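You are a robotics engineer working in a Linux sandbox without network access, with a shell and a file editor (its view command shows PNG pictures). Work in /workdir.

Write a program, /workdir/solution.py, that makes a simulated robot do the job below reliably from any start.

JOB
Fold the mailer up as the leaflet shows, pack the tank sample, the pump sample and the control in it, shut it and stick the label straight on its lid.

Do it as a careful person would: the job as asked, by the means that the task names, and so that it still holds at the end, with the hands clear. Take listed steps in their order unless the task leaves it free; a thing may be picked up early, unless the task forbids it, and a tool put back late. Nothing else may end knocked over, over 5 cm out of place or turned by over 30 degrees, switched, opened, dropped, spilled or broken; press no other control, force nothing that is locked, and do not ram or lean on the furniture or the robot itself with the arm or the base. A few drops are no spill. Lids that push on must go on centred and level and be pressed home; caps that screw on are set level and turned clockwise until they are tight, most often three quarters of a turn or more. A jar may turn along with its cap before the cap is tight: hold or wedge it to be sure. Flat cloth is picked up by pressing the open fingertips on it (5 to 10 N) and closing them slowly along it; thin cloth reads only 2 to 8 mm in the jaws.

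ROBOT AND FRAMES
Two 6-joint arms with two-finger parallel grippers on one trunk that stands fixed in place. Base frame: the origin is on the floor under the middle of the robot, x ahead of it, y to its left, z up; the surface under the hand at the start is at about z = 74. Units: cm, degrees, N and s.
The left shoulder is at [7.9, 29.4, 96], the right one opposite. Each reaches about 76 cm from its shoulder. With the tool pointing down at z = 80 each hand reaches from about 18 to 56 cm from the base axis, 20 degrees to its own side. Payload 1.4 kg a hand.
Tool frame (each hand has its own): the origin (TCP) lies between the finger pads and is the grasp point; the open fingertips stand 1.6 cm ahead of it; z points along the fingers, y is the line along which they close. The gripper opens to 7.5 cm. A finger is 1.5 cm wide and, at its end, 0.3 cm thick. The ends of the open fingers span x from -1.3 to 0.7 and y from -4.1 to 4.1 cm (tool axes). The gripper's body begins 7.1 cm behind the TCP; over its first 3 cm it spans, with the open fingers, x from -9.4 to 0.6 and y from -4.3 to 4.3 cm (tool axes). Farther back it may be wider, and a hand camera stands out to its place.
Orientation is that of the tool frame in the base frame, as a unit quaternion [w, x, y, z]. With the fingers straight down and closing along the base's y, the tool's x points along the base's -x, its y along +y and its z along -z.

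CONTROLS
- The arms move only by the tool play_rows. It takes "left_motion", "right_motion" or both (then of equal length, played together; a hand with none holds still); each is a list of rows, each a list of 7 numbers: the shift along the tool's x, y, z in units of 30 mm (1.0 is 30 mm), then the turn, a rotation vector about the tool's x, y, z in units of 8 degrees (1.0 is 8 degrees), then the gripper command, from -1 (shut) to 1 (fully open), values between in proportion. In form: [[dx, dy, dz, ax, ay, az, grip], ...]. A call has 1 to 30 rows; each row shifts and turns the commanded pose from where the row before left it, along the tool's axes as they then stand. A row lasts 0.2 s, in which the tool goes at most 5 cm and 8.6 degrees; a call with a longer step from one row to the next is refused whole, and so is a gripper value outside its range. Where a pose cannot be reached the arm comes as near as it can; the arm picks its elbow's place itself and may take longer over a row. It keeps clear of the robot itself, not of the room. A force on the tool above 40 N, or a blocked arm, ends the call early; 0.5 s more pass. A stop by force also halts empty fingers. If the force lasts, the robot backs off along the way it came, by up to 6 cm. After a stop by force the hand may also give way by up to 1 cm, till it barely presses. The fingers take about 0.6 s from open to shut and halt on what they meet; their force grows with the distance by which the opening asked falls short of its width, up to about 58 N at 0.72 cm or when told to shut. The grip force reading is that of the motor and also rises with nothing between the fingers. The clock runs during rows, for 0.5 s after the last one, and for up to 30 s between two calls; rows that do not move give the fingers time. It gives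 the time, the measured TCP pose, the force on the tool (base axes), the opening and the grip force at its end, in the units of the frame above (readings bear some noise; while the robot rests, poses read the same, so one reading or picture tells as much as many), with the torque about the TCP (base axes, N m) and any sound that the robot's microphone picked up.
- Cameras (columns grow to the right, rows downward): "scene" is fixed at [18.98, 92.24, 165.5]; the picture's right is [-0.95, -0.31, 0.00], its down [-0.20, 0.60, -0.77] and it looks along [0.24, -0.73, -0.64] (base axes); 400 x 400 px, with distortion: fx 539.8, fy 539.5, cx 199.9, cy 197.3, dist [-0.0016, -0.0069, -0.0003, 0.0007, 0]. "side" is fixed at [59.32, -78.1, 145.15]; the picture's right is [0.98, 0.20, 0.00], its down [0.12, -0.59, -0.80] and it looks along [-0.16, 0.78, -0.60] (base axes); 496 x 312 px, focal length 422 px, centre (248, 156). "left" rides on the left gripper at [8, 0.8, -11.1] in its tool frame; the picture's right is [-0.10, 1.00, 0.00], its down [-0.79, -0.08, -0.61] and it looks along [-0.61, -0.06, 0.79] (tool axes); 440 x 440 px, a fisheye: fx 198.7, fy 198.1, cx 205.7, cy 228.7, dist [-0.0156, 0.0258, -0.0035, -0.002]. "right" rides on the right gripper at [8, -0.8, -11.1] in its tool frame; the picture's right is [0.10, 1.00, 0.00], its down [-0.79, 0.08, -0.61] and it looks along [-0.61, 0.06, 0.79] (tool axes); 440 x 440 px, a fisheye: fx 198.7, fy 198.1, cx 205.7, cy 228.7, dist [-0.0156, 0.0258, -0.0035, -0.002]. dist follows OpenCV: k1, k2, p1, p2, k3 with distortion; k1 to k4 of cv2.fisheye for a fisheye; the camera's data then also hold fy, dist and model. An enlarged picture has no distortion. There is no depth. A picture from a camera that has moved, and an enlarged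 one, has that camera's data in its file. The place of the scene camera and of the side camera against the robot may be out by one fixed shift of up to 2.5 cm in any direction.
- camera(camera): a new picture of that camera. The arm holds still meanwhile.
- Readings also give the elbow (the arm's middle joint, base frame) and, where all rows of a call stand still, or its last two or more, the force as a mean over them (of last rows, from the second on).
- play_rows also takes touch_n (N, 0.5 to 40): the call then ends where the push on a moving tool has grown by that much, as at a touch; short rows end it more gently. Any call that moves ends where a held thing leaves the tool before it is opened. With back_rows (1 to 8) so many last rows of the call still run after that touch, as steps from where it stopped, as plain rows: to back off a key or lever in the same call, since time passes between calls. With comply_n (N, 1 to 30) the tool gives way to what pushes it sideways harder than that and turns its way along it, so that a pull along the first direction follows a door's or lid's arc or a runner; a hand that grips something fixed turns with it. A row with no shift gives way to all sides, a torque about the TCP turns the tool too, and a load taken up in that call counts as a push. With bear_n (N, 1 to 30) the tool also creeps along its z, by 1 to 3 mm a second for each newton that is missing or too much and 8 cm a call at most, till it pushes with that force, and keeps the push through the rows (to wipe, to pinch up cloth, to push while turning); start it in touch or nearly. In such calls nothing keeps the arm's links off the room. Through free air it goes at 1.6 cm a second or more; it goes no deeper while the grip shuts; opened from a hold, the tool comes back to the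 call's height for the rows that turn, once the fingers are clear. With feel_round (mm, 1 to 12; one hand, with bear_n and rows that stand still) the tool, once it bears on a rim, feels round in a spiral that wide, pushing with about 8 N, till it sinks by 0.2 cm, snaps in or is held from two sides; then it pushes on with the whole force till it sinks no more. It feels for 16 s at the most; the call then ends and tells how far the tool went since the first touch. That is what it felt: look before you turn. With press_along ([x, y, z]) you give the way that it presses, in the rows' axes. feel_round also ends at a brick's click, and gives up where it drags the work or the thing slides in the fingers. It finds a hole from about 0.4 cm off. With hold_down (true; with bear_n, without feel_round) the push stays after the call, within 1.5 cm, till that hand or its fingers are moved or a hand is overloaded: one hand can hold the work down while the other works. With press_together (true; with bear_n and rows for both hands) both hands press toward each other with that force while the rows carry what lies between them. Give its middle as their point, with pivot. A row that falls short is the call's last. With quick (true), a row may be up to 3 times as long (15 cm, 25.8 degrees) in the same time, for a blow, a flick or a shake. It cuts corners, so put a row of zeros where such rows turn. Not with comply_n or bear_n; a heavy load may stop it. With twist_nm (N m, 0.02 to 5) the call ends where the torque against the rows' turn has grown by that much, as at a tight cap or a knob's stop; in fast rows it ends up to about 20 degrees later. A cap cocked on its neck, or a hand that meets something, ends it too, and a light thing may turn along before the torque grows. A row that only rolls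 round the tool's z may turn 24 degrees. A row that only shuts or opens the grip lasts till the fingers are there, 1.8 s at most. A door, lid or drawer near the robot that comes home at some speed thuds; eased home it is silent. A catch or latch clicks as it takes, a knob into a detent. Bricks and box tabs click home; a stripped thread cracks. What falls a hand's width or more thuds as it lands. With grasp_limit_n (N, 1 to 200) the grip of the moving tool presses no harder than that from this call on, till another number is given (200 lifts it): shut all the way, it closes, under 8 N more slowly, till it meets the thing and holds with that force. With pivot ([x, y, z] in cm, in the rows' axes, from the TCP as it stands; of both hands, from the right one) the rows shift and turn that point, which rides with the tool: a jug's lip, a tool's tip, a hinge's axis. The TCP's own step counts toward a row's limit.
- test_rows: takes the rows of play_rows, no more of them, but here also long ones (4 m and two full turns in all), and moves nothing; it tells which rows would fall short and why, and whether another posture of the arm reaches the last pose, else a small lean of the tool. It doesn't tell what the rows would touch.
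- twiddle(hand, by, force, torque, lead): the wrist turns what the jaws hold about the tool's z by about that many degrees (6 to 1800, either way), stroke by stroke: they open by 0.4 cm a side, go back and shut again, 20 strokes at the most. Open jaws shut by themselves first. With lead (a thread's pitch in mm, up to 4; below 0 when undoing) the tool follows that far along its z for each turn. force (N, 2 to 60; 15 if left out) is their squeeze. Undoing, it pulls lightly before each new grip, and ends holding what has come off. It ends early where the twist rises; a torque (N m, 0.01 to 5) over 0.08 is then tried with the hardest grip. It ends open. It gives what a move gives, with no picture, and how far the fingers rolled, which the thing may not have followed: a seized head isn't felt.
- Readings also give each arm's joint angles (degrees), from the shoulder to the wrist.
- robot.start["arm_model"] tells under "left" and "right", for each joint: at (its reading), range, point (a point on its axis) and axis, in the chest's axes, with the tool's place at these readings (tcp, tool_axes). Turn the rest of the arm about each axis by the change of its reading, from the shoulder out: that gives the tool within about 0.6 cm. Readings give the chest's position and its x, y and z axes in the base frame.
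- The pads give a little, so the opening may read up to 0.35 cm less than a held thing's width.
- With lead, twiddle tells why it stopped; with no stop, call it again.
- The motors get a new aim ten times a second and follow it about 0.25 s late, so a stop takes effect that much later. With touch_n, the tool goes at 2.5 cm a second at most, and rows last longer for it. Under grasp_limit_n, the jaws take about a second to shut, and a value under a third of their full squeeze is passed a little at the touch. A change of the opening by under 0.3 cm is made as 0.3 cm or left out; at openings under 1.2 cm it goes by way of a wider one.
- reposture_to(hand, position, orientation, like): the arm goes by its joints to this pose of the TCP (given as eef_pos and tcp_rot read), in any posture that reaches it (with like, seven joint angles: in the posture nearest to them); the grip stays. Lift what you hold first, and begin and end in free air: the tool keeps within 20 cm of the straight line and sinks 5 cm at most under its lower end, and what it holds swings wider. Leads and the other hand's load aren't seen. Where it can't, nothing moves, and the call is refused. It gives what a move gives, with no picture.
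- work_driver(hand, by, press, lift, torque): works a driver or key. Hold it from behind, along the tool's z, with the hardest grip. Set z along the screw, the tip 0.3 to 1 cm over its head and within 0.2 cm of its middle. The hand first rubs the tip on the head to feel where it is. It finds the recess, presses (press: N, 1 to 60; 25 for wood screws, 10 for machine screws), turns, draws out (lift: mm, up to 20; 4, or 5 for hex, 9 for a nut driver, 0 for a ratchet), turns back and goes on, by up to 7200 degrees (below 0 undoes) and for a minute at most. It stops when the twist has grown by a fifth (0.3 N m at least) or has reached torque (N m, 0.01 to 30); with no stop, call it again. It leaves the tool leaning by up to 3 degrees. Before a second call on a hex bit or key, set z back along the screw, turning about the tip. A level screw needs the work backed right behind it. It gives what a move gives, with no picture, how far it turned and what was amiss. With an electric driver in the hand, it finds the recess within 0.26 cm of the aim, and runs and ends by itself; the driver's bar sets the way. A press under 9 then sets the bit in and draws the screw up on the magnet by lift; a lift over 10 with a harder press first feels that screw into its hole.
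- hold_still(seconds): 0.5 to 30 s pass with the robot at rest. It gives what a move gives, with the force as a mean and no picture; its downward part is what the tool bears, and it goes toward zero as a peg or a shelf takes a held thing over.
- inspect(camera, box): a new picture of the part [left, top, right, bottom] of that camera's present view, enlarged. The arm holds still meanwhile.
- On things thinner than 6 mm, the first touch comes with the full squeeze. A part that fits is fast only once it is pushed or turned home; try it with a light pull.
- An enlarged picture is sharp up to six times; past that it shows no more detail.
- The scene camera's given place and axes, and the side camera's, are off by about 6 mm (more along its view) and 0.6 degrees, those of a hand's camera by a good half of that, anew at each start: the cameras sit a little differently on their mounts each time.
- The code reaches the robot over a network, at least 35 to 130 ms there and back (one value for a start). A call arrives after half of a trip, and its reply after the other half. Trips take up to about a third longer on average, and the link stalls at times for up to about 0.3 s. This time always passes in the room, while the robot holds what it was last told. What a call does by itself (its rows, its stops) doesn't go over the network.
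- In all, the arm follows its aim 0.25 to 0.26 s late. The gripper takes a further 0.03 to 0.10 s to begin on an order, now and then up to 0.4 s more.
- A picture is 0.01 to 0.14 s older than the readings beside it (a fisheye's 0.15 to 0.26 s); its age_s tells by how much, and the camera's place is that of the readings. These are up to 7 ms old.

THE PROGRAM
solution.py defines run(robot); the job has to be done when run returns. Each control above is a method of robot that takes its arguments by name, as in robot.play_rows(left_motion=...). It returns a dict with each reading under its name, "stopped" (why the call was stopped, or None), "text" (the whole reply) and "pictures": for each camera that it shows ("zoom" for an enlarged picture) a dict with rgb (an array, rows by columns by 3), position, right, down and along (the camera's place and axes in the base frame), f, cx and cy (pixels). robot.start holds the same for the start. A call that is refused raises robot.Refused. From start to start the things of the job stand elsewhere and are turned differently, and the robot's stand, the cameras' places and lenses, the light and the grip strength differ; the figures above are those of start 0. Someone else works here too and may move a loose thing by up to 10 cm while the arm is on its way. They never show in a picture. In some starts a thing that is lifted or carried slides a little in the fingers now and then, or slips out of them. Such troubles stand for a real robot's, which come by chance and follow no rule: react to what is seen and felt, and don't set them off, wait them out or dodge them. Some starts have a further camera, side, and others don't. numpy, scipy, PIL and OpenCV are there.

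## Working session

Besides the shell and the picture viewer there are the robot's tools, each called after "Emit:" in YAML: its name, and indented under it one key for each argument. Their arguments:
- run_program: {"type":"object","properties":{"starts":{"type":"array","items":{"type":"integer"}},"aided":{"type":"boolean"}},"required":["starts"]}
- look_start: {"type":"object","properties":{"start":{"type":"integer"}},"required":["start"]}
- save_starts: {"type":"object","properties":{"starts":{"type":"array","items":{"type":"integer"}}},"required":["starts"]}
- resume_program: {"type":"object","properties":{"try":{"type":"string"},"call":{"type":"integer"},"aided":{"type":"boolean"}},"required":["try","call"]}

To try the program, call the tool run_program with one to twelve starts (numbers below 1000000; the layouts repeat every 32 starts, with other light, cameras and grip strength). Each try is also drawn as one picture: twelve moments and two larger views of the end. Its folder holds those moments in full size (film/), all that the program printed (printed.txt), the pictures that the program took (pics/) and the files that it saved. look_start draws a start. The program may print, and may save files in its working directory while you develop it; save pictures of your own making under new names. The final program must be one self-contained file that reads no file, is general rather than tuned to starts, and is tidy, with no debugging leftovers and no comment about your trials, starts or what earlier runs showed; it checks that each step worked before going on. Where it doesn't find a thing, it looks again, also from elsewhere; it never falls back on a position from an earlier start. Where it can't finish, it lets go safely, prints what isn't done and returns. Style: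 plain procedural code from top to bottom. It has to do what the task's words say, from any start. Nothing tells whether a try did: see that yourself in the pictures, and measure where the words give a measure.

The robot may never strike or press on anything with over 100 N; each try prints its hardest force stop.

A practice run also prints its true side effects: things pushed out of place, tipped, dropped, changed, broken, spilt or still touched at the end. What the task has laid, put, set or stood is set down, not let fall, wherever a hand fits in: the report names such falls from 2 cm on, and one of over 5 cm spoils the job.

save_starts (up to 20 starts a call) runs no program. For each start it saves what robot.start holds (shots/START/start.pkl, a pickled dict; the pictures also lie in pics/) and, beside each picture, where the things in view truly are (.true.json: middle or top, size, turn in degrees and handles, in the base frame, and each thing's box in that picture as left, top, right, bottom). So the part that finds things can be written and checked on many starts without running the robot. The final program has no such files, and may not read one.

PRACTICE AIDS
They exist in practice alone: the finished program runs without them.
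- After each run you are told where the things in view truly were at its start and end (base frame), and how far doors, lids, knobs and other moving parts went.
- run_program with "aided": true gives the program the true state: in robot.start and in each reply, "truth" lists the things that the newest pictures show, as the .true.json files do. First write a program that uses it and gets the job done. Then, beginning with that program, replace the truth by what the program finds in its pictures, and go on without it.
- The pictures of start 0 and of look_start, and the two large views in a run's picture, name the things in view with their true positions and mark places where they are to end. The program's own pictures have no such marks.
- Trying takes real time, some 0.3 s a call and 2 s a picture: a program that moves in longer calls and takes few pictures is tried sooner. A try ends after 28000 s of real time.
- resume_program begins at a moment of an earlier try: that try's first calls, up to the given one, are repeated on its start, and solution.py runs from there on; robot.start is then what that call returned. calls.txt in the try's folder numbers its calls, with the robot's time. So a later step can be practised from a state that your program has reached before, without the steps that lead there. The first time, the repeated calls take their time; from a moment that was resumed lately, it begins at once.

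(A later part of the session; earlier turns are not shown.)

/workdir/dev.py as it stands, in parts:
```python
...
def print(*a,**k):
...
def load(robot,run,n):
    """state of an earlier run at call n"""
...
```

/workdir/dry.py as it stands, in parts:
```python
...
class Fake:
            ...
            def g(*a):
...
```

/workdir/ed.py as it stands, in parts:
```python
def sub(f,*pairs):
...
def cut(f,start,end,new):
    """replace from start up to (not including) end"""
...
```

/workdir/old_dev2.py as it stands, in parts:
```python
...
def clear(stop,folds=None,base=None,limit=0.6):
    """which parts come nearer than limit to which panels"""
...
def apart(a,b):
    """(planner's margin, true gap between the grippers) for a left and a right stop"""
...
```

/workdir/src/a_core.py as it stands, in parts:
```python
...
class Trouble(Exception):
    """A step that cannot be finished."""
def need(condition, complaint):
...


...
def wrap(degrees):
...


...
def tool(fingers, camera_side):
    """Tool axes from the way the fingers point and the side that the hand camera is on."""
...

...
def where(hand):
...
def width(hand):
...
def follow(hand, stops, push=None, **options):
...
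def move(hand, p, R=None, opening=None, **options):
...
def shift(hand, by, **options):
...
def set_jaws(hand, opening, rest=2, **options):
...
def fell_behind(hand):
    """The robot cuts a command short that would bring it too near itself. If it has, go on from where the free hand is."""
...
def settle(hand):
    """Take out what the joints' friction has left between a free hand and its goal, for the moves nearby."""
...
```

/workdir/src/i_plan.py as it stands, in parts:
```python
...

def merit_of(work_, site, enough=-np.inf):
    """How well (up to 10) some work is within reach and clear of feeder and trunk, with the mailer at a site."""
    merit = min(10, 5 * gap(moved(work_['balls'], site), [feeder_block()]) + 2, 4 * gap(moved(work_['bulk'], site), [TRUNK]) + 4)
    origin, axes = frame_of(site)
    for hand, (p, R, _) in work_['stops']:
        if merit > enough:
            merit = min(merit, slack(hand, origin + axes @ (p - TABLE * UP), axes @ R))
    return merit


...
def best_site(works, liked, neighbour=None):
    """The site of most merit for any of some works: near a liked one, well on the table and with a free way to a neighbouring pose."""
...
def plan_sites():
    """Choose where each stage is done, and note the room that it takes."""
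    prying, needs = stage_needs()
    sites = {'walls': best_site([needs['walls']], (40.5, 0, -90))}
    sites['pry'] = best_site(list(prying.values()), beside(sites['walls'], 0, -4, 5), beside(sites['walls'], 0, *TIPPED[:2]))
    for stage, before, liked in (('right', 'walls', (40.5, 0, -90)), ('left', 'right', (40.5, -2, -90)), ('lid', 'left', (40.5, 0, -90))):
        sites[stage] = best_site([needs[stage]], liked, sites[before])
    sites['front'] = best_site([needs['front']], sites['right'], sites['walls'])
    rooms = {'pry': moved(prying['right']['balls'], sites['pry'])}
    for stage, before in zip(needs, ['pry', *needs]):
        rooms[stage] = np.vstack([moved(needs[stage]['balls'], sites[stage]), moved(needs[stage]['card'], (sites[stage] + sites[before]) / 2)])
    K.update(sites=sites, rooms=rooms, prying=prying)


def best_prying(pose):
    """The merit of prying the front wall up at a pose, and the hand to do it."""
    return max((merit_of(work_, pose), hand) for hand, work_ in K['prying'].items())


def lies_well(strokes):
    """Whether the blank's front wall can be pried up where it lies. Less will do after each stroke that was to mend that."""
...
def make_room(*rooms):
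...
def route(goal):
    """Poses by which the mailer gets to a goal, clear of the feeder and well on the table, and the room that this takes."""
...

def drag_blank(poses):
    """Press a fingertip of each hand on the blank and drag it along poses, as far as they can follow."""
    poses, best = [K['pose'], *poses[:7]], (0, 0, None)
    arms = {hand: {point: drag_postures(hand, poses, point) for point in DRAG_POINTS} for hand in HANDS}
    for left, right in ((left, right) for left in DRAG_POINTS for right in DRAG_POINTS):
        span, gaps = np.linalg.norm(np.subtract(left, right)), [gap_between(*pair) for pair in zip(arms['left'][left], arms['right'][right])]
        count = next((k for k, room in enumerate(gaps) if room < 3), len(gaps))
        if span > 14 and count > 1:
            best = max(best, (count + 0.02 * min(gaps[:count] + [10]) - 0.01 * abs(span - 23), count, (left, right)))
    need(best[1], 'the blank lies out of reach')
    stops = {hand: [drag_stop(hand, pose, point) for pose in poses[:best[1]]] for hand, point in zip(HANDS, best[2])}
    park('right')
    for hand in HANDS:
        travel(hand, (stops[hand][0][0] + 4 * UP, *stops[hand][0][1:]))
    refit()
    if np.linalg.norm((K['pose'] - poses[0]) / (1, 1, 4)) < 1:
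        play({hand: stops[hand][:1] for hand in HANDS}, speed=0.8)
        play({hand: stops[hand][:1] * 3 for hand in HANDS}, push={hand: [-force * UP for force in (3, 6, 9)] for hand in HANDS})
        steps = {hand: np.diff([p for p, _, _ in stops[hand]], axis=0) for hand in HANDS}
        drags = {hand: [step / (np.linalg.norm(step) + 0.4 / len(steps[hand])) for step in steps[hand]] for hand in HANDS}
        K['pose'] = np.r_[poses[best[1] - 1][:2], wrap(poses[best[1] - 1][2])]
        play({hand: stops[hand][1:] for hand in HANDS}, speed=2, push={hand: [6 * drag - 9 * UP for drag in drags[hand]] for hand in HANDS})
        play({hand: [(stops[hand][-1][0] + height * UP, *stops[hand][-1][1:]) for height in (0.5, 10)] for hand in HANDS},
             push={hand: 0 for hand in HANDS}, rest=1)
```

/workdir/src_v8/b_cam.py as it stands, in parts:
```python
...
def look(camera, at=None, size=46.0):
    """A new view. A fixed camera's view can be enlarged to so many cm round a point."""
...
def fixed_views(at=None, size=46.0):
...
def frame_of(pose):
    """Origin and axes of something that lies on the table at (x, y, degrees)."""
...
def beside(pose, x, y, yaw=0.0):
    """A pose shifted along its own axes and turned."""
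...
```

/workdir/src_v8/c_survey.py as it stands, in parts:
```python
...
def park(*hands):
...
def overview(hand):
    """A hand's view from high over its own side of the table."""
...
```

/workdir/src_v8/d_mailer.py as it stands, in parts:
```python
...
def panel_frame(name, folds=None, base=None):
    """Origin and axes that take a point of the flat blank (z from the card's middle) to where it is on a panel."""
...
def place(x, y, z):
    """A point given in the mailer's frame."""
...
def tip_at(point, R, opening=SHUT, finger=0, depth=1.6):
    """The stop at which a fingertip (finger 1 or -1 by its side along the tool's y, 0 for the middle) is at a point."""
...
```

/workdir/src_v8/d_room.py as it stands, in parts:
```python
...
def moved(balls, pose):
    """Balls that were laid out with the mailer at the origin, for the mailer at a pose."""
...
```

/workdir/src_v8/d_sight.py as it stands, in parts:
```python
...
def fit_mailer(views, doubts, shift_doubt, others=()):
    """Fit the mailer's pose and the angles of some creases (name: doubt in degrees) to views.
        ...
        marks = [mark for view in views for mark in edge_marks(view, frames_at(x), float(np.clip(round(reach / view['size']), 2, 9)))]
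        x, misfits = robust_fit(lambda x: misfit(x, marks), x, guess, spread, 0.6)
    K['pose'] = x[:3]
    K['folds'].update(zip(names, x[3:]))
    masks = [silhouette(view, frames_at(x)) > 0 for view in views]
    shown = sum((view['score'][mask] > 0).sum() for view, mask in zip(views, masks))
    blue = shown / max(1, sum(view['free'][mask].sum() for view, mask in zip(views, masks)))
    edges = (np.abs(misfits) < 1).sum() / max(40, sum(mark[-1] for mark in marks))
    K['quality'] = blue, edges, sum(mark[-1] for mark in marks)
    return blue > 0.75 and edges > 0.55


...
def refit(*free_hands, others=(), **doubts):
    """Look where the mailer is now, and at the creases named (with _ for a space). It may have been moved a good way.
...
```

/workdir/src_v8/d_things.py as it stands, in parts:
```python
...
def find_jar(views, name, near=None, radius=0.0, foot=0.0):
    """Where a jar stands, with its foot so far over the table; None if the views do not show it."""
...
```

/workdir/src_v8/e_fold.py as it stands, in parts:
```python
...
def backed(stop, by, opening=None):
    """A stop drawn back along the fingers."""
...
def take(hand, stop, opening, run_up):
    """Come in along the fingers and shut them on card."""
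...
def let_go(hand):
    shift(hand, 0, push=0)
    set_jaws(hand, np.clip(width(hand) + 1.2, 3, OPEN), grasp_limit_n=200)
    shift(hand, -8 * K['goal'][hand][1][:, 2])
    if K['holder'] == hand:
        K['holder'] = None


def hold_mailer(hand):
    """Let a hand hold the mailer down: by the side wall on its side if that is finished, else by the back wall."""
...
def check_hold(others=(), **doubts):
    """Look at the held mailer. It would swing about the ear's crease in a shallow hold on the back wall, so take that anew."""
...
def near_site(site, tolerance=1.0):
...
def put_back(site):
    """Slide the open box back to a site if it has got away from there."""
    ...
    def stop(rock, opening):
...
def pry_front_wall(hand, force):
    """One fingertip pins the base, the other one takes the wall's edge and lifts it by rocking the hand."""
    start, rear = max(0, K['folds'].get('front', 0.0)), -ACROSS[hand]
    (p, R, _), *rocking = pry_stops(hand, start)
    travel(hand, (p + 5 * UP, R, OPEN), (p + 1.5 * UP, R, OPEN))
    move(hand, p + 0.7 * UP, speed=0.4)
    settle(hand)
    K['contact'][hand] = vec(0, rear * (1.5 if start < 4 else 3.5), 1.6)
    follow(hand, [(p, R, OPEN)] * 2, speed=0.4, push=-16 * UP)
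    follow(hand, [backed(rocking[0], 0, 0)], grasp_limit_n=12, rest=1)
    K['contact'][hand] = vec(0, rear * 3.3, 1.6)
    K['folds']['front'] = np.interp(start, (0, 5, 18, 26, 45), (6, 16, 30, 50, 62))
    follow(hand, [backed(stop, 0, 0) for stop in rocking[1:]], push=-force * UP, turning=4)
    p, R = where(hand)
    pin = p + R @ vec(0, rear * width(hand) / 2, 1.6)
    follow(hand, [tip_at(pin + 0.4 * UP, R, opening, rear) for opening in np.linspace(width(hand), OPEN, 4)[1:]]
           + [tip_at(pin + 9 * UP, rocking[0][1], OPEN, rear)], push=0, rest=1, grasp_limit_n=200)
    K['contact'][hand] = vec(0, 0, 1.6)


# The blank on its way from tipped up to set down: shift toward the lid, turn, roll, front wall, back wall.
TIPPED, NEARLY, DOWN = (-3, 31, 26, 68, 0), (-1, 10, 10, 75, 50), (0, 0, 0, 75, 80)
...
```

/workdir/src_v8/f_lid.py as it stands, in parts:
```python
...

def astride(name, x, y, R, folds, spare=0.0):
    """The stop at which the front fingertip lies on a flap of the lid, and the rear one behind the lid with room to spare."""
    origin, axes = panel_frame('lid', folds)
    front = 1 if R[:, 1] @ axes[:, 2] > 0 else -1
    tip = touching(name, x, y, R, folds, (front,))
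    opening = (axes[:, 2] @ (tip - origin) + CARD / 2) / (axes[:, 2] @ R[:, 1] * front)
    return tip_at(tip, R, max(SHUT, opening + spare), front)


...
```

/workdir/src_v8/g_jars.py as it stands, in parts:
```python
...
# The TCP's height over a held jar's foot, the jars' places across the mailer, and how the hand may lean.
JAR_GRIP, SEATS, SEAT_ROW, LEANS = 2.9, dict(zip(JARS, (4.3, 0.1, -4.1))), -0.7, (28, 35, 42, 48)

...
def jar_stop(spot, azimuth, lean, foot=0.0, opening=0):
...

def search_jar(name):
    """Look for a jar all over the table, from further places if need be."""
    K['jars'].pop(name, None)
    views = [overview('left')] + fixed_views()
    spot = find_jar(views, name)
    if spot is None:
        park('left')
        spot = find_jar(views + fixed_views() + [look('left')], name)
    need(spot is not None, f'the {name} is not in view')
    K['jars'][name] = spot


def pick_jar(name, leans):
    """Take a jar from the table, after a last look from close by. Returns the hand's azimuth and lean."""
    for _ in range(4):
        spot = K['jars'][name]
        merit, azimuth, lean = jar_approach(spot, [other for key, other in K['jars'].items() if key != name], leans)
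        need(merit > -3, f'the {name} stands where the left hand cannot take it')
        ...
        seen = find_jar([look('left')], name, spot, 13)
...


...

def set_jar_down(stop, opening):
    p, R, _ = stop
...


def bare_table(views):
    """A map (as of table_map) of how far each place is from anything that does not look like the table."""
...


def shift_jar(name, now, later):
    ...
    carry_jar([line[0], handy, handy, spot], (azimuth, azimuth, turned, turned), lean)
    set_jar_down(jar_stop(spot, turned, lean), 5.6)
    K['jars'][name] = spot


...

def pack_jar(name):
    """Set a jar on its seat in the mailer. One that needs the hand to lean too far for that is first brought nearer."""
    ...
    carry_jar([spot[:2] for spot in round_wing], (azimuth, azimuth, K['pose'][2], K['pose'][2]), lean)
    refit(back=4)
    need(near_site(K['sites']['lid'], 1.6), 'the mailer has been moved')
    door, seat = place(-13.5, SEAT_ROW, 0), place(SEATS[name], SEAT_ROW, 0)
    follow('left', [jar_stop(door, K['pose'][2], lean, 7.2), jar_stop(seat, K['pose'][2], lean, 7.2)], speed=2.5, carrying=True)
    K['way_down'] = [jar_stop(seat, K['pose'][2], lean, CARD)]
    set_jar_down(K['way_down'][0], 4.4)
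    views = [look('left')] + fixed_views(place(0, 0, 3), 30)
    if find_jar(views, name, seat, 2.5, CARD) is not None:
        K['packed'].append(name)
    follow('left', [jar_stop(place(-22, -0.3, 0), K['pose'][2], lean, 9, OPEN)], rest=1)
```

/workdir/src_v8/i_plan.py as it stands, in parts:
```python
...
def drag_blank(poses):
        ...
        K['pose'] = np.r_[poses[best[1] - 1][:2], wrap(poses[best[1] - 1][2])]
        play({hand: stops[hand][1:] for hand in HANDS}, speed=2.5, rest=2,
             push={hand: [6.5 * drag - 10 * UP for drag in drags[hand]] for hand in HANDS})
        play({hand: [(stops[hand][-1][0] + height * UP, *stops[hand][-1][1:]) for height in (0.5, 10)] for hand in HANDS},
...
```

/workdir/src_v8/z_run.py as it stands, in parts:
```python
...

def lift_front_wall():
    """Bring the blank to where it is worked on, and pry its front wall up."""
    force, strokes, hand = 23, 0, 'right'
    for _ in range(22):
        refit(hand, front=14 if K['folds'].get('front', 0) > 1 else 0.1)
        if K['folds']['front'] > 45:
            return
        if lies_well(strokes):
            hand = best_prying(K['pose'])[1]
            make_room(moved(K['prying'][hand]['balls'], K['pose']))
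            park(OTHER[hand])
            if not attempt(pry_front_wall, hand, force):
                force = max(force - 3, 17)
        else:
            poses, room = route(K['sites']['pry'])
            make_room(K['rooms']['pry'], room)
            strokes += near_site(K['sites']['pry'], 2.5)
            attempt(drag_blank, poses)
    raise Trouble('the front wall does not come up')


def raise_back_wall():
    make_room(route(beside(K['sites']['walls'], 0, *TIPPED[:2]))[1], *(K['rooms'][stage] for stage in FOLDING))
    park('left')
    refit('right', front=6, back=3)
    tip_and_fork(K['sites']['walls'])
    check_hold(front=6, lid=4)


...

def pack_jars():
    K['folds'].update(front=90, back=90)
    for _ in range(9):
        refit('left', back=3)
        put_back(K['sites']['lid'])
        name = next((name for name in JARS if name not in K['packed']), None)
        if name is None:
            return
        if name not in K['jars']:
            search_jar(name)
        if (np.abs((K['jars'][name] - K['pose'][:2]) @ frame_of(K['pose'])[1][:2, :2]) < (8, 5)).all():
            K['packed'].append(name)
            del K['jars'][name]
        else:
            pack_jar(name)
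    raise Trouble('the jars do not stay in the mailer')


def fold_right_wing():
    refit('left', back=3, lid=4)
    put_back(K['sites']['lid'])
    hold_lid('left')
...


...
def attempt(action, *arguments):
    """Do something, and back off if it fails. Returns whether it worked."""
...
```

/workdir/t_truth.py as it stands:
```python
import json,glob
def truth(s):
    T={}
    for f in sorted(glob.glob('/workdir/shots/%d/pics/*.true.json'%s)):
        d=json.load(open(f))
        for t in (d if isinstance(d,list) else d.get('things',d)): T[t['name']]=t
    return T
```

View /workdir/v/a.png

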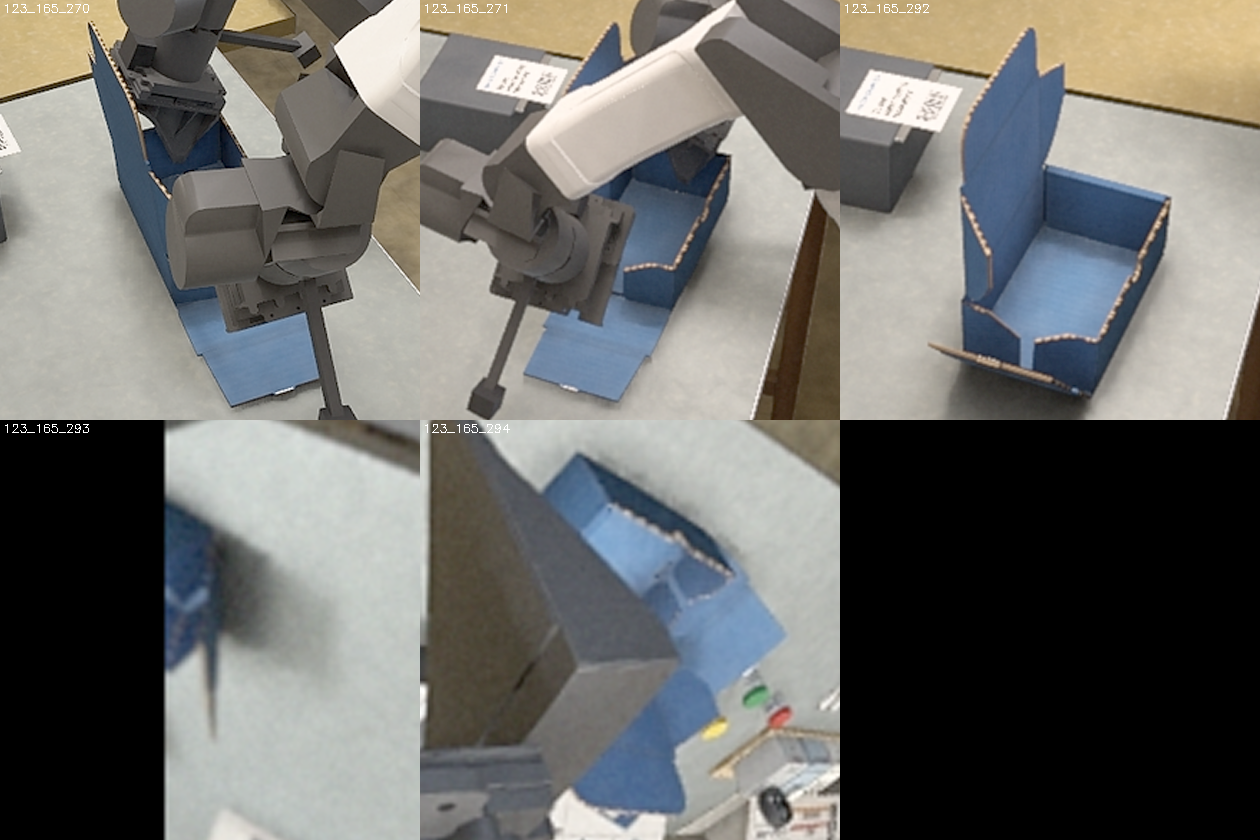

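```bash
cd /workdir; cp -r src src_v9; cat > e1.py <<'E'
from ed import *
# A
sub('e_', '''    follow(hand, [backed(stop, 0, 0) for stop in rocking[1:]], push=-force * UP, turning=4)
    p, R = where(hand)
    pin = p + R @ vec(0, rear * width(hand) / 2, 1.6)
    follow(hand, [tip_at(pin + 0.4 * UP, R, opening, rear) for opening in np.linspace(width(hand), OPEN, 4)[1:]]
           + [tip_at(pin + 9 * UP, rocking[0][1], OPEN, rear)], push=0, rest=1, grasp_limit_n=200)
    K['contact'][hand] = vec(0, 0, 1.6)
''', '''    try:
        follow(hand, [backed(stop, 0, 0) for stop in rocking[1:]], push=-force * UP, turning=4)
    finally:
        p, R = where(hand)
        pin = p + R @ vec(0, rear * width(hand) / 2, 1.6)
        follow(hand, [tip_at(pin + 0.4 * UP, R, opening, rear) for opening in np.linspace(width(hand), OPEN, 4)[1:]]
               + [tip_at(pin + 9 * UP, rocking[0][1], OPEN, rear)], push=0, rest=1, grasp_limit_n=200)
        K['contact'][hand] = vec(0, 0, 1.6)
''', '''    shift(hand, -8 * K['goal'][hand][1][:, 2])
''', '''    if not shift(hand, -8 * K['goal'][hand][1][:, 2]):
        shift(hand, 8 * UP)
''')
sub('i_', '''    sites['pry'] = best_site(list(prying.values()), beside(''', '''    sites['pry'] = best_site([with_margin(work_) for work_ in prying.values()], beside(''',
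'''def merit_of(''', '''def with_margin(work_):
    """Some work that is to be within reach also where the mailer lies a little farther off and turned."""
    origin, axes = frame_of((1.5, 1.2, -6))
    return dict(work_, stops=work_['stops'] + [(hand, (origin + axes @ (p - TABLE * UP), axes @ R, wide)) for hand, (p, R, wide) in work_['stops']])


def merit_of(''',
# B
'''def drag_blank(poses):
    """Press a fingertip of each hand on the blank and drag it along poses, as far as they can follow."""''',
'''def drag_blank(poses, force):
    """Press a fingertip of each hand on the blank with a force and drag it along poses, as far as they can follow."""''',
'''[-force * UP for force in (3, 6, 9)]''', '''[-part * force * UP for part in (0.4, 0.7, 1)]''',
'''speed=2, push={hand: [6 * drag - 9 * UP for drag in drags[hand]] for hand in HANDS})''',
'''speed=2.5, rest=2,
             push={hand: [(force - 0.5) * drag - force * UP for drag in drags[hand]] for hand in HANDS})''')
cut('z_', 'def lift_front_wall', 'def raise_back_wall', '''def lift_front_wall():
    """Bring the blank to where it is worked on, and pry its front wall up."""
    prying, dragging, strokes, hand, stroke = 23, 7, 0, 'right', None
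    for _ in range(22):
        refit(hand, front=14 if K['folds'].get('front', 0) > 1 else 0.1)
        if K['folds']['front'] > 45:
            return
        if stroke and apart(stroke[0], K['pose']) < 0.4 * apart(*stroke) - 1:
            dragging = min(dragging + 1, 9)
        start, stroke = K['pose'], None
        if lies_well(strokes):
            hand = best_prying(K['pose'])[1]
            make_room(moved(K['prying'][hand]['balls'], K['pose']))
            park(OTHER[hand])
            if not attempt(pry_front_wall, hand, prying):
                prying = max(prying - 3, 17)
        else:
            poses, room = route(K['sites']['pry'])
            make_room(K['rooms']['pry'], room)
            strokes += near_site(K['sites']['pry'], 2.5)
            if attempt(drag_blank, poses, dragging):
                stroke = start, K['pose']
            else:
                dragging = max(dragging - 1, 6)
    raise Trouble('the front wall does not come up')


''')
sub('i_', '''def best_prying(''', '''def apart(a, b):
    """About how far (cm) the blank's parts have to go from one pose to another."""
    return np.linalg.norm(vec(*(a - b)[:2], 0.2 * wrap(a[2] - b[2])))


def best_prying(''')
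# D
sub('d_sight', '''    K['quality'] = blue, edges, sum(mark[-1] for mark in marks)
    return blue > 0.75 and edges > 0.55''', '''    K['quality'] = blue, edges, sum(mark[-1] for mark in marks)
    return edges > 0.55 and blue + edges > 1.3''')
# C, E
sub('g_', '''(4.3, 0.1, -4.1)''', '''(4.8, 0.2, -4.5)''')
cut('g_', 'def search_jar', 'def pick_jar', '''def locate_jar(name):
    """Look for a jar all over the table, from further places if need be. None if it is not seen."""
    K['jars'].pop(name, None)
    views = [overview('left')] + fixed_views()
    spot = find_jar(views, name)
    if spot is None:
        park('left')
        spot = find_jar(views + fixed_views() + [look('left')], name)
    return spot


def search_jar(name):
    spot = locate_jar(name)
    need(spot is not None, f'the {name} is not in view')
    K['jars'][name] = spot


''')
cut('g_', 'def set_jar_down', 'def bare_table', '''def lower_jar(stop):
    """Lower the held jar till it almost stands. Returns whether nothing was in its way."""
    for _ in range(2):
        move('left', stop[0] + 0.8 * UP, stop[1], speed=1.2, carrying=True)
        if not fell_behind('left'):
            return True
    return False


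def release_jar(stop, opening):
    p, R, _ = stop
    settle('left')
    move('left', p, speed=0.4, push=-2 * UP, rest=1)
    set_jaws('left', opening, grasp_limit_n=200, push=0)
    K.update(load=None, way_down=[])
    follow('left', [backed(stop, 4, opening), (p - 4 * R[:, 2] + 6 * UP, R, opening)], speed=2, rest=1)


''')
sub('g_', '''    set_jar_down(jar_stop(spot, turned, lean), 5.6)
''', '''    need(lower_jar(jar_stop(spot, turned, lean)), f'the {name} cannot be set down')
    release_jar(jar_stop(spot, turned, lean), 5.6)
''')
cut('g_', '''    refit(back=4)
    need(near_site(K['sites']['lid'], 1.6)''', None, '''    refit(back=4)
    need(near_site(K['sites']['lid'], 1.6), 'the mailer has been moved')
    way_back = [jar_stop(place(-13.5, SEAT_ROW, 0), K['pose'][2], lean, 7.2)] + K['way_down']
    follow('left', way_back[:1], speed=2.5, carrying=True)
    for aside in (0, -0.8, 0.8, None):
        need(aside is not None and near_site(K['sites']['lid'], 1.6), f'the {name} does not go into the mailer')
        seat = place(SEATS[name] + aside, SEAT_ROW, 0)
        above, down = (jar_stop(seat, K['pose'][2], lean, foot) for foot in (7.2, CARD))
        K['way_down'] = [above] + way_back
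        follow('left', [above], speed=2.5, carrying=True)
        if lower_jar(down):
            break
        follow('left', [above], speed=1.5, carrying=True)
        refit(back=4)
    release_jar(down, 4.4)
    spot = find_jar([look('left')] + fixed_views(place(0, 0, 3), 30), name, seat, 2.5, CARD)
    follow('left', [jar_stop(place(-22, -0.3, 0), K['pose'][2], lean, 9, OPEN)], rest=1)
    refit('left', back=3)
    if spot is None or not in_mailer(spot):
        spot = locate_jar(name)
    if spot is None or in_mailer(spot):
        K['packed'].append(name)
    else:
        K['jars'][name] = spot
''')
sub('g_', '''def pack_jar(name):''', '''def in_mailer(spot):
    return (np.abs((spot - K['pose'][:2]) @ frame_of(K['pose'])[1][:2, :2]) < (7.5, 4.5)).all()


def pack_jar(name):''')
cut('z_', 'def pack_jars', 'def fold_right_wing', '''def pack_jars():
    K['folds'].update(front=90, back=90)
    refit('left', others=[{'left wing': fold} for fold in (0, 45, 70, 95)], back=3)
    if K['folds'].get('left wing', 0) > 30:
        attempt(open_wing)
        K['folds']['left wing'] = 0
        refit('left', back=3)
    for name in JARS:
        for _ in range(3):
            if name not in K['packed'] and name not in K['jars']:
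                search_jar(name)
            if name in K['jars'] and in_mailer(K['jars'][name]):
                K['packed'].append(name)
                del K['jars'][name]
            if name not in K['packed']:
                put_back(K['sites']['lid'])
                pack_jar(name)
        need(name in K['packed'], f'the {name} does not stay in the mailer')


''')
sub('f_', '''def astride(''', '''def wing_grip(fold, opening):
    """The stop at which the left hand has the lid's left wing between its fingers, from above."""
    origin, axes = panel_frame('left wing', {'left wing': fold})
    return tip_at(origin + axes @ vec(-10.8, 16.8, 0), axes @ tool((sin(38), -cos(38), 0), (-1, 0, 0)), opening)


def open_wing():
    """Bend the left wing back, which has got folded into the way of the hand that packs."""
    put_back(K['sites']['lid'])
    hold_mailer('right')
    check_hold(left_wing=10, lid=3)
    start = K['folds']['left wing']
    take('left', wing_grip(start, 0), 4, 7)
    follow('left', [wing_grip(fold, 0) for fold in np.linspace(start, -35, 9)[1:]], turning=6, rest=12)
    follow('left', [wing_grip(-15, 0), wing_grip(5, 0), wing_grip(5, 4), wing_grip(5, 4), backed(wing_grip(5, 4), 8)], speed=2, turning=6)
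    let_go('right')
    park('right')


def astride(''')
E
python3 e1.py; cat dry.py | head -80; ls views | grep -E '123_176_3[56]' | tr '\n' ' '
```

```text
# kinematic dry run of the whole job with vision replaced by the truth
import sys,glob,pickle,time
G={}
for f in sorted(glob.glob('/workdir/src/*.py')): exec(compile(open(f).read(),f,'exec'),G)
globals().update({k:v for k,v in G.items() if not k.startswith('__')})
from t_truth import truth
np.set_printoptions(precision=1,suppress=True,linewidth=200,formatter={'float':lambda x:'%g'%round(x+0.0,1)})
import os,traceback;NOSIDE=os.environ.get('NOSIDE')
class Fake:
    class Refused(Exception): pass
    def __init__(s,start):
        s.start=start;s.r={k:v for k,v in start.items() if k!='pictures'};s.r['t']=0;s.cmd={};s.log={};s.step='';s.calls=0;s.why={};s.pics=0
    def note(s,k,v,tag=''):
        d=s.log.setdefault(s.step,{})
        if v<d.get(k,99):
            d[k]=v
            if v<3: s.why[s.step,k]=tag+'/'.join('%s%d'%(f.name[:9],f.lineno) for f in traceback.extract_stack()[3:] if '/src/' in f.filename and f.name not in('call','play','follow','move','shift'))[-20:]
    def setp(s,h,p,R,w=None):
        q,miss=inverse(h,p,R,reading(h)[2]);s.cmd[h]=(p,R)
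        if miss>0.9 and os.environ.get('V') and 'v' not in s.log:
            s.log['v']={};print('MISS',h,p,np.degrees(reading(h)[2]),np.degrees(q),[(f.name,f.lineno) for f in traceback.extract_stack()[2:-4]])
        lim=K['arm'][h]['range'];s.note('slack',-10*miss if miss>0.9 else np.degrees(np.minimum(q-lim[:,0],lim[:,1]-q)).min(),'%s%d:'%(h[0],np.minimum(q-lim[:,0],lim[:,1]-q).argmin()))
        x,y,z,ww=Rotation.from_matrix(R).as_quat();a=np.zeros(7);a[JOINTS]=np.degrees(q)
        s.r.update({h+'_eef_pos':p,h+'_tcp_rot':[ww,x,y,z],h+'_joint angles':a});K['last']=s.r
        if w is not None: s.r[h+'_width']=max(w,3.5 if s.step in('x',) or K.get('jarmode') else 0.5)
    def play_rows(s,**a):
        s.calls+=1;n=len(a.get('left_motion') or a.get('right_motion'));s.r['t']+=0.2*n+0.7
        for i in range(n):
            for h in HANDS:
                if h+'_motion' in a:
                    r=np.array(a[h+'_motion'][i]);p,R=s.cmd.get(h) or reading(h)[:2]
                    s.setp(h,p+R@r[:3]*3,R@turn(np.radians(r[3:6]*8)),(r[6]+1)/2*7.5)
            if i%2==0 or i==n-1:
                B={h:arm_balls(h,reading(h)[2],width(h)) for h in HANDS}
                for h in HANDS:
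                    if K['label'] is not None and s.step!='stick_label': s.note('feeder',gap(B[h],[feeder_block()]))
                    if K['jars'] and not K.get('jarmode'): s.note('jars',gap(B[h],[jar_block(j) for j in K['jars'].values()]))
                    s.note('trunk',gap(hand_balls(*reading(h)[:2],OPEN),[TRUNK]))
                if K['label'] is not None and s.step in('raise_back_wall',) and width('right')<1 and K['way_down']:
                    p_,R_=where('right');g=wall_grip(68,(np.zeros(3),np.eye(3)));A_=R_@g[1].T;s.note('feeder',gap(mailer_balls((p_-A_@g[0],A_)),[feeder_block()]),'card')
                s.note('arms',gap_between(*B.values()))
        return dict(s.r,stopped=None,text='heard click' if a.get('grasp_limit_n')==30 else '')
    def reposture_to(s,**a): return dict(s.r,stopped=None,text='')
def dry(n,verbose=True):
    st=pickle.load(open(f'/workdir/shots/{n}/start.pkl','rb'));T=truth(n);rb=Fake(st);begin(rb);K['last']=rb.r
    P=vec(*T['mailer']['centre'][:2],T['mailer']['yaw']);K['pose']=P
    def pics(k): rb.pics+=k
    def fake_refit(*a,**k):
        pts=mailer_balls()[:,:3];s=sum(showing(pts).values())
        if a and s<0.7: peek(a[0]);s=sum(showing(pts).values());rb.peeks+=1
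        for n_ in set(k)-{'others'}: K['folds'].setdefault(n_.replace('_',' '),0)
        rb.note('shown',s);pics(len(showing(pts)))
    rb.peeks=0
    if NOSIDE: del K['fixed']['side']
    G.update(look=lambda *a:pics(1),fixed_views=lambda *a:[pics(2)],refit=fake_refit,
      find_jar=lambda v,name,near=None,*a:(vec(*T[name]['centre'][:2]) if near is None else near[:2]),find_label=lambda *a:vec(*T['label']['centre'][:2],T['label']['yaw']),measure_label_grip=lambda g:g,label_on_lid=lambda:np.zeros(3))
    x,y=np.mgrid[0:100:0.5,-60:70:0.5];edge={**dict.fromkeys((3,4,11,20,30,31),35),13:32,**dict.fromkeys((1,8,15,16,19),30),**dict.fromkeys((17,18,22,25,27,28),20)}.get(n,25)
    ymax=max(37,max(T[j]['centre'][1] for j in JARS)+4)
    if 'white lead' in T: ymax=min(c[1] for c in T['white lead']['corners'])
    G['bare_table']=lambda v:cv2.distanceTransform(np.uint8((x>edge)&(x<edge+43+10*(y>24))&(y<ymax-3*(x>edge+30))),cv2.DIST_L2,3)/2
    G['table_edge']=lambda v:edge
    moves=[];G['PROBE']=lambda t:0;G['flap_angle']=lambda *a:85
    for nm in('clear_jars','pack_jar'):
        def wrapd(f):
            def g(*a):
                K['jarmode']=True
                try: return f(*a)
                finally: K['jarmode']=False
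            return g
        G[nm]=wrapd(globals()[nm])
    G['carry_jar']=lambda a,b,*r:(moves.append('%s%s'%(K['load'][0],a[-1])) if rb.step!='pack_jars' else 0,carry_jar(a,b,*r))[1]
    G['drag_blank']=lambda p:(drag_blank(p),moves.append('drag%s'%K['pose']))[0]
    sq=[]
    G['print']=lambda *a:len(a)>2 and sq.append('%s:%s%s'%(rb.step[:12],a[1][0],a[2]))
    K['swing']={h:best_swing(h) for h in HANDS};play({h:way_out(h) for h in HANDS});t0=time.time()
    try:
        for step in STEPS[1:]:
            rb.step=step.__name__;step()
    except Trouble as e: print('  TROUBLE',rb.step,e)
    print(n,' '.join('%s%s'%(k[0],v) for k,v in list(K.get('sites',{}).items())[:6]),best_prying(K['sites']['pry'])[1][0],len(moves),'t=%d'%rb.r['t'])
123_176_357_scene.pkl 123_176_358_side.pkl 123_176_359_left.pkl 123_176_360_right.pkl 123_176_362_scene.pkl 123_176_363_side.pkl 123_176_364_left.pkl 123_176_365_right.pkl 
```

```bash
cd /workdir; sed -i "s/G\['drag_blank'\]=lambda p:(drag_blank(p),/G['drag_blank']=lambda p,f:(drag_blank(p,f),/; s/rb.step=step.__name__;step()/rb.step=step.__name__\n            if step.__name__=='pack_jars' and os.environ.get('WING'): K['folds']['left wing']=float(os.environ['WING'])\n            step()/" dry.py
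cat > t_wing2.py <<'E'
import sys; sys.path.insert(0,'/workdir')
from dev import *
import re
for run in sys.argv[1:]:
    log=open('runs/%s_start%s/log.txt'%tuple(run.split('_'))).read()
    m=re.search(r'== 9 pack_jars call (\d+)',log)
    if not m: continue
    n=int(m[1]);k,t,_,s=pickle.load(open('st/%s/s%03d.pkl'%(run,n),'rb'));K.clear();K.update(k);K['folds'].update(front=90,back=90)
    fs=sorted(f for f in glob.glob('views/%s_*.pkl'%run) if int(f.split('_')[2])>n);grp=[]
    for f in fs:
        c=f.split('_')[-1]
        if c in [g.split('_')[-1] for g in grp]: break
        grp.append(f)
    V=[pickle.load(open(f,'rb')) for f in grp];tr=V[-1]['truth']
    for noside in (0,1):
        K['pose']=k['pose'].copy();K['folds']=dict(k['folds'],front=90,back=90)
        views=[v['view'] for v,f in zip(V,grp) if not(noside and 'side' in f)]
        fit_mailer(views,{},0.8)
        ok=fit_mailer(views,{'back':3},0.8,[{'left wing':a} for a in (0,45,70,95)])
        print(run,len(views),ok,np.round(K['quality'],2),'wing',K['folds'].get('left wing'),'true',tr['mailer left lid wing']['now'])
E
(OMP_NUM_THREADS=1 python3 t_wing2.py 123_163 123_164 123_165 123_166 123_169 123_176 123_180 123_184 123_187 123_188 &  WING=84 V=1 OMP_NUM_THREADS=1 python3 dry.py 0 19 | cut -c1-260; wait)
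```

```text
123_163 3 True [0.93 0.93 535] wing None true 0.1
123_163 2 True [0.92 0.9 291] wing None true 0.1
123_164 4 True [0.93 0.93 789] wing None true 0.6
123_164 3 True [0.94 0.92 639] wing None true 0.6
123_165 4 False [0.77 0.33 733] wing 95 true 94.9
123_165 3 False [0.76 0.33 565] wing 95 true 94.9
123_166 4 True [0.9 0.92 734] wing None true 0.5
123_166 3 True [0.9 0.93 525] wing None true 0.5
123_169 3 True [0.93 0.93 539] wing None true -0.3
123_169 2 True [0.93 0.91 337] wing None true -0.3
123_176 4 True [0.68 0.76 733] wing None true 0.1
123_176 3 True [0.61 0.73 496] wing None true 0.1
123_180 4 True [0.94 0.89 932] wing None true 0.1
123_180 3 True [0.94 0.86 768] wing None true 0.1
123_184 4 True [0.92 0.95 737] wing None true -0.1
123_184 3 True [0.92 0.94 521] wing None true -0.1
123_187 4 True [0.93 0.75 619] wing None true 0.5
123_187 3 True [0.93 0.77 417] wing None true 0.5
123_188 4 True [0.91 0.89 645] wing None true 0.9
123_188 3 True [0.92 0.89 451] wing None true 0.9
MISS left [49.1 8.2 86.9] [18.9 59.8 42.4 88 53.4 -109.2] [19.3 59.6 42.8 88 54.4 -113.2] [('pack_jars', 130), ('attempt', 219), ('open_wing', 58), ('follow', 309)]
0 w[40.5 -2 -85] p[37.5 2 -65] r[39 2 -80] l[40.5 -2 -95] l[40.5 0 -90] f[39 2 -80] l 3 t=725
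      pack_jars:slack=-11.8(l3:tempt219/open_wing58) 
19 w[46.5 6 -75] p[40.5 8 -60] r[39 14 -75] l[42 -2 -90] l[40.5 0 -90] f[39 14 -75] l 2 t=725
      fold_left_ea:feeder=-1.4(fold_ears77/slide128) fold_left_si:feeder=-2.0(side104/raise_sid383) 
```

```bash
cd /workdir; python3 - <<'E'
from ed import *
sub('f_','np.linspace(start, -35, 9)','np.linspace(start, -27, 9)','wing_grip(-15, 0), wing_grip(5, 0), wing_grip(5, 4), wing_grip(5, 4), backed(wing_grip(5, 4), 8)','wing_grip(-8, 0), wing_grip(10, 0), wing_grip(10, 4), wing_grip(10, 4), backed(wing_grip(10, 4), 8)')
E
(WING=90 V=1 OMP_NUM_THREADS=1 python3 dry.py 17 25 26 29 | cut -c1-260 > /tmp/d1 &  V=1 OMP_NUM_THREADS=1 python3 dry.py 11 12 30 21 | cut -c1-260; wait; cat /tmp/d1); cat src/h_label.py
```

```text
11 w[41 -2 -85] p[41 8 -60] r[41 2 -80] l[41 -2 -90] l[41 0 -90] f[41 2 -80] l 3 t=693
12 w[40.5 -2 -85] p[37.5 -4 -95] r[40.5 -2 -85] l[40.5 -2 -95] l[40.5 0 -90] f[40.5 -2 -85] r 2 t=664
  TROUBLE lift_front_wall there is no free place for the tank sample
30 w[41 -2 -85] p[41 18 -70] r[42.5 -6 -90] l[41 -2 -90] l[41 0 -90] f[42.5 -6 -90] l 1 t=32
21 w[42 6 -75] p[37.5 6 -70] r[39 14 -75] l[40.5 0 -95] l[40.5 0 -90] f[39 14 -75] l 5 t=727
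17 w[39 -2 -85] p[34.5 -2 -90] r[39 6 -75] l[40.5 -2 -95] l[40.5 0 -90] f[39 6 -75] r 3 t=749
      raise_back_w:trunk=-0.6(p_and_f206/travel109) 
25 w[40.5 2 -80] p[34.5 2 -60] r[40.5 4 -95] l[40.5 -2 -95] l[40.5 0 -90] f[40.5 4 -95] l 4 t=783
      fold_right_e:feeder=0.2(old_back313/sweep267) 
26 w[40.5 -2 -85] p[37.5 -4 -95] r[36 4 -75] l[40.5 -2 -95] l[40.5 0 -90] f[37.5 4 -70] r 3 t=758
29 w[40.5 -2 -85] p[37.5 -6 -90] r[39 2 -80] l[40.5 -2 -95] l[40.5 0 -90] f[39 2 -80] r 3 t=739


# ---------------------------------------------------------------- the label

# Where the fingertips take the label, in its frame, and where its middle belongs on the shut mailer.
PINCH, LABEL_SEAT = vec(0, -2.5, 0), vec(1.8, 0.15, 5.95)


def label_stop(point, axes, pitch, grip, opening=0):
    """The stop at which the label's near end is at a point and its far end points down by so many degrees.

    The grip is the fingertips' place from that end, and the tool's axes, in the label's frame."""
    axes = axes @ spin((1, 0, 0), -pitch)
    return tip_at(point + axes @ grip[0], axes @ grip[1], opening)


def label_grip(skew, camera):
    return np.zeros(3), tool((-sin(skew), cos(skew), 0), (camera * cos(skew), camera * sin(skew), 0))


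def peel_stop(pitch, grip, height=0.0, opening=0):
    origin, axes = frame_of(K['label'])
    return label_stop(origin + axes @ PINCH + (FEEDER_HEIGHT + height) * UP, axes, pitch, grip, opening)


def lay_stop(pitch, y, height, grip, opening=0):
    """The stop with the label's near end so far from its seat's middle, and so high over the lid."""
    return label_stop(place(*(LABEL_SEAT + (0, y, height))), frame_of(K['pose'])[1], pitch, grip, opening)


def choose_label_grip():
    """The pitch and the grip at which the right hand reaches both the feeder and the lid best."""
    best = (-np.inf, None)
    for pitch in (40, 30, 50):
        for camera, skew in [(1, skew) for skew in (-10, 0, -20, 10, -30, 20)] + [(-1, skew) for skew in (30, 45, 15, 60)]:
            grip = label_grip(skew, camera)
            stops = [backed(peel_stop(pitch, grip), 5), peel_stop(pitch, grip), peel_stop(pitch, grip, 6), lay_stop(30, -2, 6, grip), lay_stop(22, -2.8, 1, grip)]
            merit = 14 - 0.1 * abs(skew + 5) - 0.15 * abs(pitch - 40)
            for stop in stops:
                merit = min(merit, slack('right', *stop[:2])) if merit > best[0] else merit
            best = max(best, (merit, (pitch, grip)), key=lambda option: option[0])
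    need(best[0] > -2, 'the label is out of reach')
    return best[1]


def peel_label():
    """Take the label by the end that overhangs the feeder and lift it off."""
    for _ in range(3):
        pitch, grip = choose_label_grip()
        expected = K['label']
        travel('right', backed(peel_stop(pitch, grip, 2, 5), 6), rest=1)
        K['label'] = find_label([look('right')] + fixed_views(vec(*expected[:2], TABLE + FEEDER_HEIGHT), 36), expected, 13)
        if K['label'] is None:
            K['label'] = expected
            raise Trouble('the label is not on its feeder')
        if np.linalg.norm((K['label'] - expected) / (1.5, 1.5, 8)) < 1:
            break
    follow('right', [backed(peel_stop(pitch, grip, 0.2, 5), by) for by in (4, 1)], speed=1)
    settle('right')
    follow('right', [peel_stop(pitch, grip, 0.2, 5), peel_stop(pitch, grip, 0.2, 3)], speed=1, rest=1)
    follow('right', [peel_stop(pitch, grip, height) for height in (0.4, 0.7, 1.0, 1.2)], rest=2)
    follow('right', [peel_stop(pitch, grip, 4)], speed=0.5)
    follow('right', [peel_stop(pitch, grip, 8)], speed=1)
    K['load'] = 'label'
    return grip


def dab_stop(x, y, height=0.0, opening=SHUT):
    return tip_at(place(*(LABEL_SEAT + (x, y, 0.4 + height))), upright_tool('left', 40), opening)


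def measure_label_grip(grip):
    """Look how the label lies in the fingers."""
    p, R = where('right')
    axes = R @ grip[1].T
    origin = p + R @ vec(0, 0, 1.6) - axes @ (grip[0] + PINCH)
    views = [look('left')] + fixed_views(origin, 24)
    origin, axes, share = fit_label(views, origin, axes @ spin((1, 0, 0), -4), (0.6, 0.6, 0.25, 4, 2, 6))
    need(share > 0.35, 'the label is not in the right hand')
    normal = R[:, 1] * np.sign(R[:, 1] @ axes[:, 2])
    across = unit(axes[:, 0] - normal * (axes[:, 0] @ normal))
    flat = np.column_stack([across, cross(normal, across), normal])
    return (p + R @ vec(0, 0, 1.6) - origin - axes @ PINCH) @ flat * (1, 1, 0), flat.T @ R


def lay_label(grip):
    """Let the label's far edge touch the lid, roll the label down, pin it with the other hand and draw the fingers out."""
    refit('left', lid=3)
    y, height = 4 - 6.5 * cos(34), 6.5 * sin(34)
    travel('right', lay_stop(30, y, height + 6, grip), lay_stop(30, y, height + 2, grip), hanging=4, rest=1)
    travel('left', dab_stop(-6, 1, 8, OPEN), rest=1)
    grip = measure_label_grip(grip)
    follow('right', [lay_stop(30, y, height + 1, grip)], speed=0.6, rest=1)
    settle('right')
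    follow('right', [lay_stop(30, y, height - 0.3, grip), lay_stop(25, -2.15, 1.9, grip), lay_stop(22, -2.45, 0.9, grip)], speed=0.4, rest=1)
    follow('left', [dab_stop(-4, 2.4, 5), dab_stop(0, 2.4, 3), dab_stop(0, 2.4)], speed=1.5)
    shift('left', 0, push=-8 * UP, rest=3)
    follow('right', [lay_stop(22, -2.45, 1.2, grip, 1.5)], rest=3)
    follow('right', [lay_stop(22, -4.2, 1.2, grip, 1.5), lay_stop(22, -7, 1.5, grip, 1.5)], speed=0.45)
    follow('right', [lay_stop(22, -9, 7, grip, 1.5)], speed=2)
    K['load'] = None


def press_label():
    """Dab the label down all over with both fingertips."""
    shift('left', 0, push=0)
    shift('left', 1.5 * UP)
    for x, opening in ((0, 2.2), (-2.1, 2.2), (2.1, 2.2), (2.1, 6.2), (0, 6.2), (-2.1, 6.2)):
        follow('left', [dab_stop(x, 0, 1.5, opening)] * 2 + [dab_stop(x, 0, 0, opening)], speed=1.2, push=0)
        shift('left', 0, push=-10 * UP, rest=2)
        follow('left', [dab_stop(x, 0, 1.5, opening)], push=0)
    follow('left', [dab_stop(-3, 0, 8, OPEN)], rest=1)


def label_on_lid():
    """How far the label is shifted and turned from its place on the lid; None if it is not there."""
    refit('left')
    seat, axes = place(*LABEL_SEAT), frame_of(K['pose'])[1]
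    views = [look(camera, seat, 24) for camera in showing(seat + np.mgrid[-3:4:3, -4:5:4, 0:1].reshape(3, -1).T @ axes.T)]
    p, A, share = fit_label(views, seat, axes, (1, 1, 0.05, 0.2, 0.2, 8)) if views else (seat, axes, 0)
    return np.r_[((p - seat) @ axes)[:2], np.degrees(rotvec(axes.T @ A)[2])] if share > 0.4 else None
```

```bash
cd /workdir; tail -12 dry.py; python3 - <<'E'
from ed import *
sub('i_','frame_of((1.5, 1.2, -6))','frame_of((1, 0.8, -4))')
E
sed -i "s/for step in STEPS\[1:\]:/for step in STEPS[1:int(os.environ.get('UPTO',99))]:/; s/best_prying(K\['sites'\]\['pry'\])\[1\]\[0\],/'%.0f%s'%best_prying(K['sites']['pry']),/" dry.py
(UPTO=4 OMP_NUM_THREADS=1 python3 dry.py 3 4 20 30 31 13 11 | cut -c1-200 > /tmp/d1 &  UPTO=4 OMP_NUM_THREADS=1 python3 dry.py 1 8 15 16 19 23 5| cut -c1-200; wait; cat /tmp/d1)
```

```text
    try:
        for step in STEPS[1:]:
            rb.step=step.__name__
            if step.__name__=='pack_jars' and os.environ.get('WING'): K['folds']['left wing']=float(os.environ['WING'])
            step()
    except Trouble as e: print('  TROUBLE',rb.step,e)
    print(n,' '.join('%s%s'%(k[0],v) for k,v in list(K.get('sites',{}).items())[:6]),best_prying(K['sites']['pry'])[1][0],len(moves),'t=%d'%rb.r['t'])
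    lim=dict(shown=0.6,slack=-1,feeder=0.2,jars=0.2,trunk=-0.3,arms=-1.2)
    bad=['%s:%s=%.1f%s'%(s_[:12],k,v,'(%s)'%rb.why.get((s_,k)) if os.environ.get('V') else '') for s_,d in rb.log.items() for k,v in d.items() if v<lim[k]]
    if bad or sq: print('     ',*bad,'| squeeze' if sq else '',*sq)
if __name__=='__main__':
    for n in (map(int,sys.argv[1:]) if sys.argv[1:] else range(32)): dry(n)
1 w[40.5 -2 -85] p[37.5 0 -65] r[40.5 -2 -85] l[40.5 -2 -95] l[40.5 0 -90] f[40.5 -2 -85] 10left 5 t=218
8 w[40.5 -2 -85] p[37.5 0 -65] r[40.5 -2 -85] l[40.5 -2 -95] l[40.5 0 -90] f[40.5 -2 -85] 10left 6 t=233
15 w[40.5 -2 -85] p[37.5 0 -65] r[39 6 -75] l[40.5 -2 -95] l[40.5 0 -90] f[39 6 -75] 10left 3 t=164
16 w[40.5 -2 -85] p[37.5 0 -65] r[36 4 -75] l[40.5 -2 -95] l[40.5 0 -90] f[37.5 4 -70] 10left 3 t=167
19 w[46.5 6 -75] p[40.5 8 -60] r[39 14 -75] l[42 -2 -90] l[40.5 0 -90] f[39 14 -75] 10left 2 t=156
23 w[39 8 -85] p[36 8 -85] r[34.5 8 -85] l[42 0 -90] l[40.5 0 -90] f[37.5 10 -70] 10left 1 t=130
5 w[37.5 -2 -85] p[34.5 -2 -65] r[37.5 10 -70] l[40.5 -2 -95] l[40.5 0 -90] f[37.5 10 -70] 10left 1 t=142
3 w[41 -2 -85] p[41 4 -60] r[41 4 -80] l[41 -2 -90] l[41 0 -90] f[41 4 -80] 10left 4 t=186
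4 w[41 -2 -85] p[41 4 -60] r[41 -2 -85] l[41 -2 -90] l[41 0 -90] f[41 -2 -85] 10left 4 t=181
20 w[41 -2 -85] p[41 4 -60] r[41 -2 -85] l[41 -2 -90] l[41 0 -90] f[41 -2 -85] 10left 1 t=137
30 w[41 -2 -85] p[41 12 -70] r[42.5 -6 -90] l[41 -2 -90] l[41 0 -90] f[42.5 -6 -90] 10left 1 t=141
31 w[41 -2 -85] p[41 8 -65] r[41 -2 -85] l[41 -2 -90] l[41 0 -90] f[41 -2 -85] 10left 1 t=128
      raise_back_w:feeder=-0.2 
13 w[41 -2 -85] p[38 0 -65] r[41 -2 -85] l[41 -2 -90] l[41 0 -90] f[41 -2 -85] 10left 2 t=145
11 w[41 -2 -85] p[41 4 -60] r[41 2 -80] l[41 -2 -90] l[41 0 -90] f[41 2 -80] 10left 3 t=160
```

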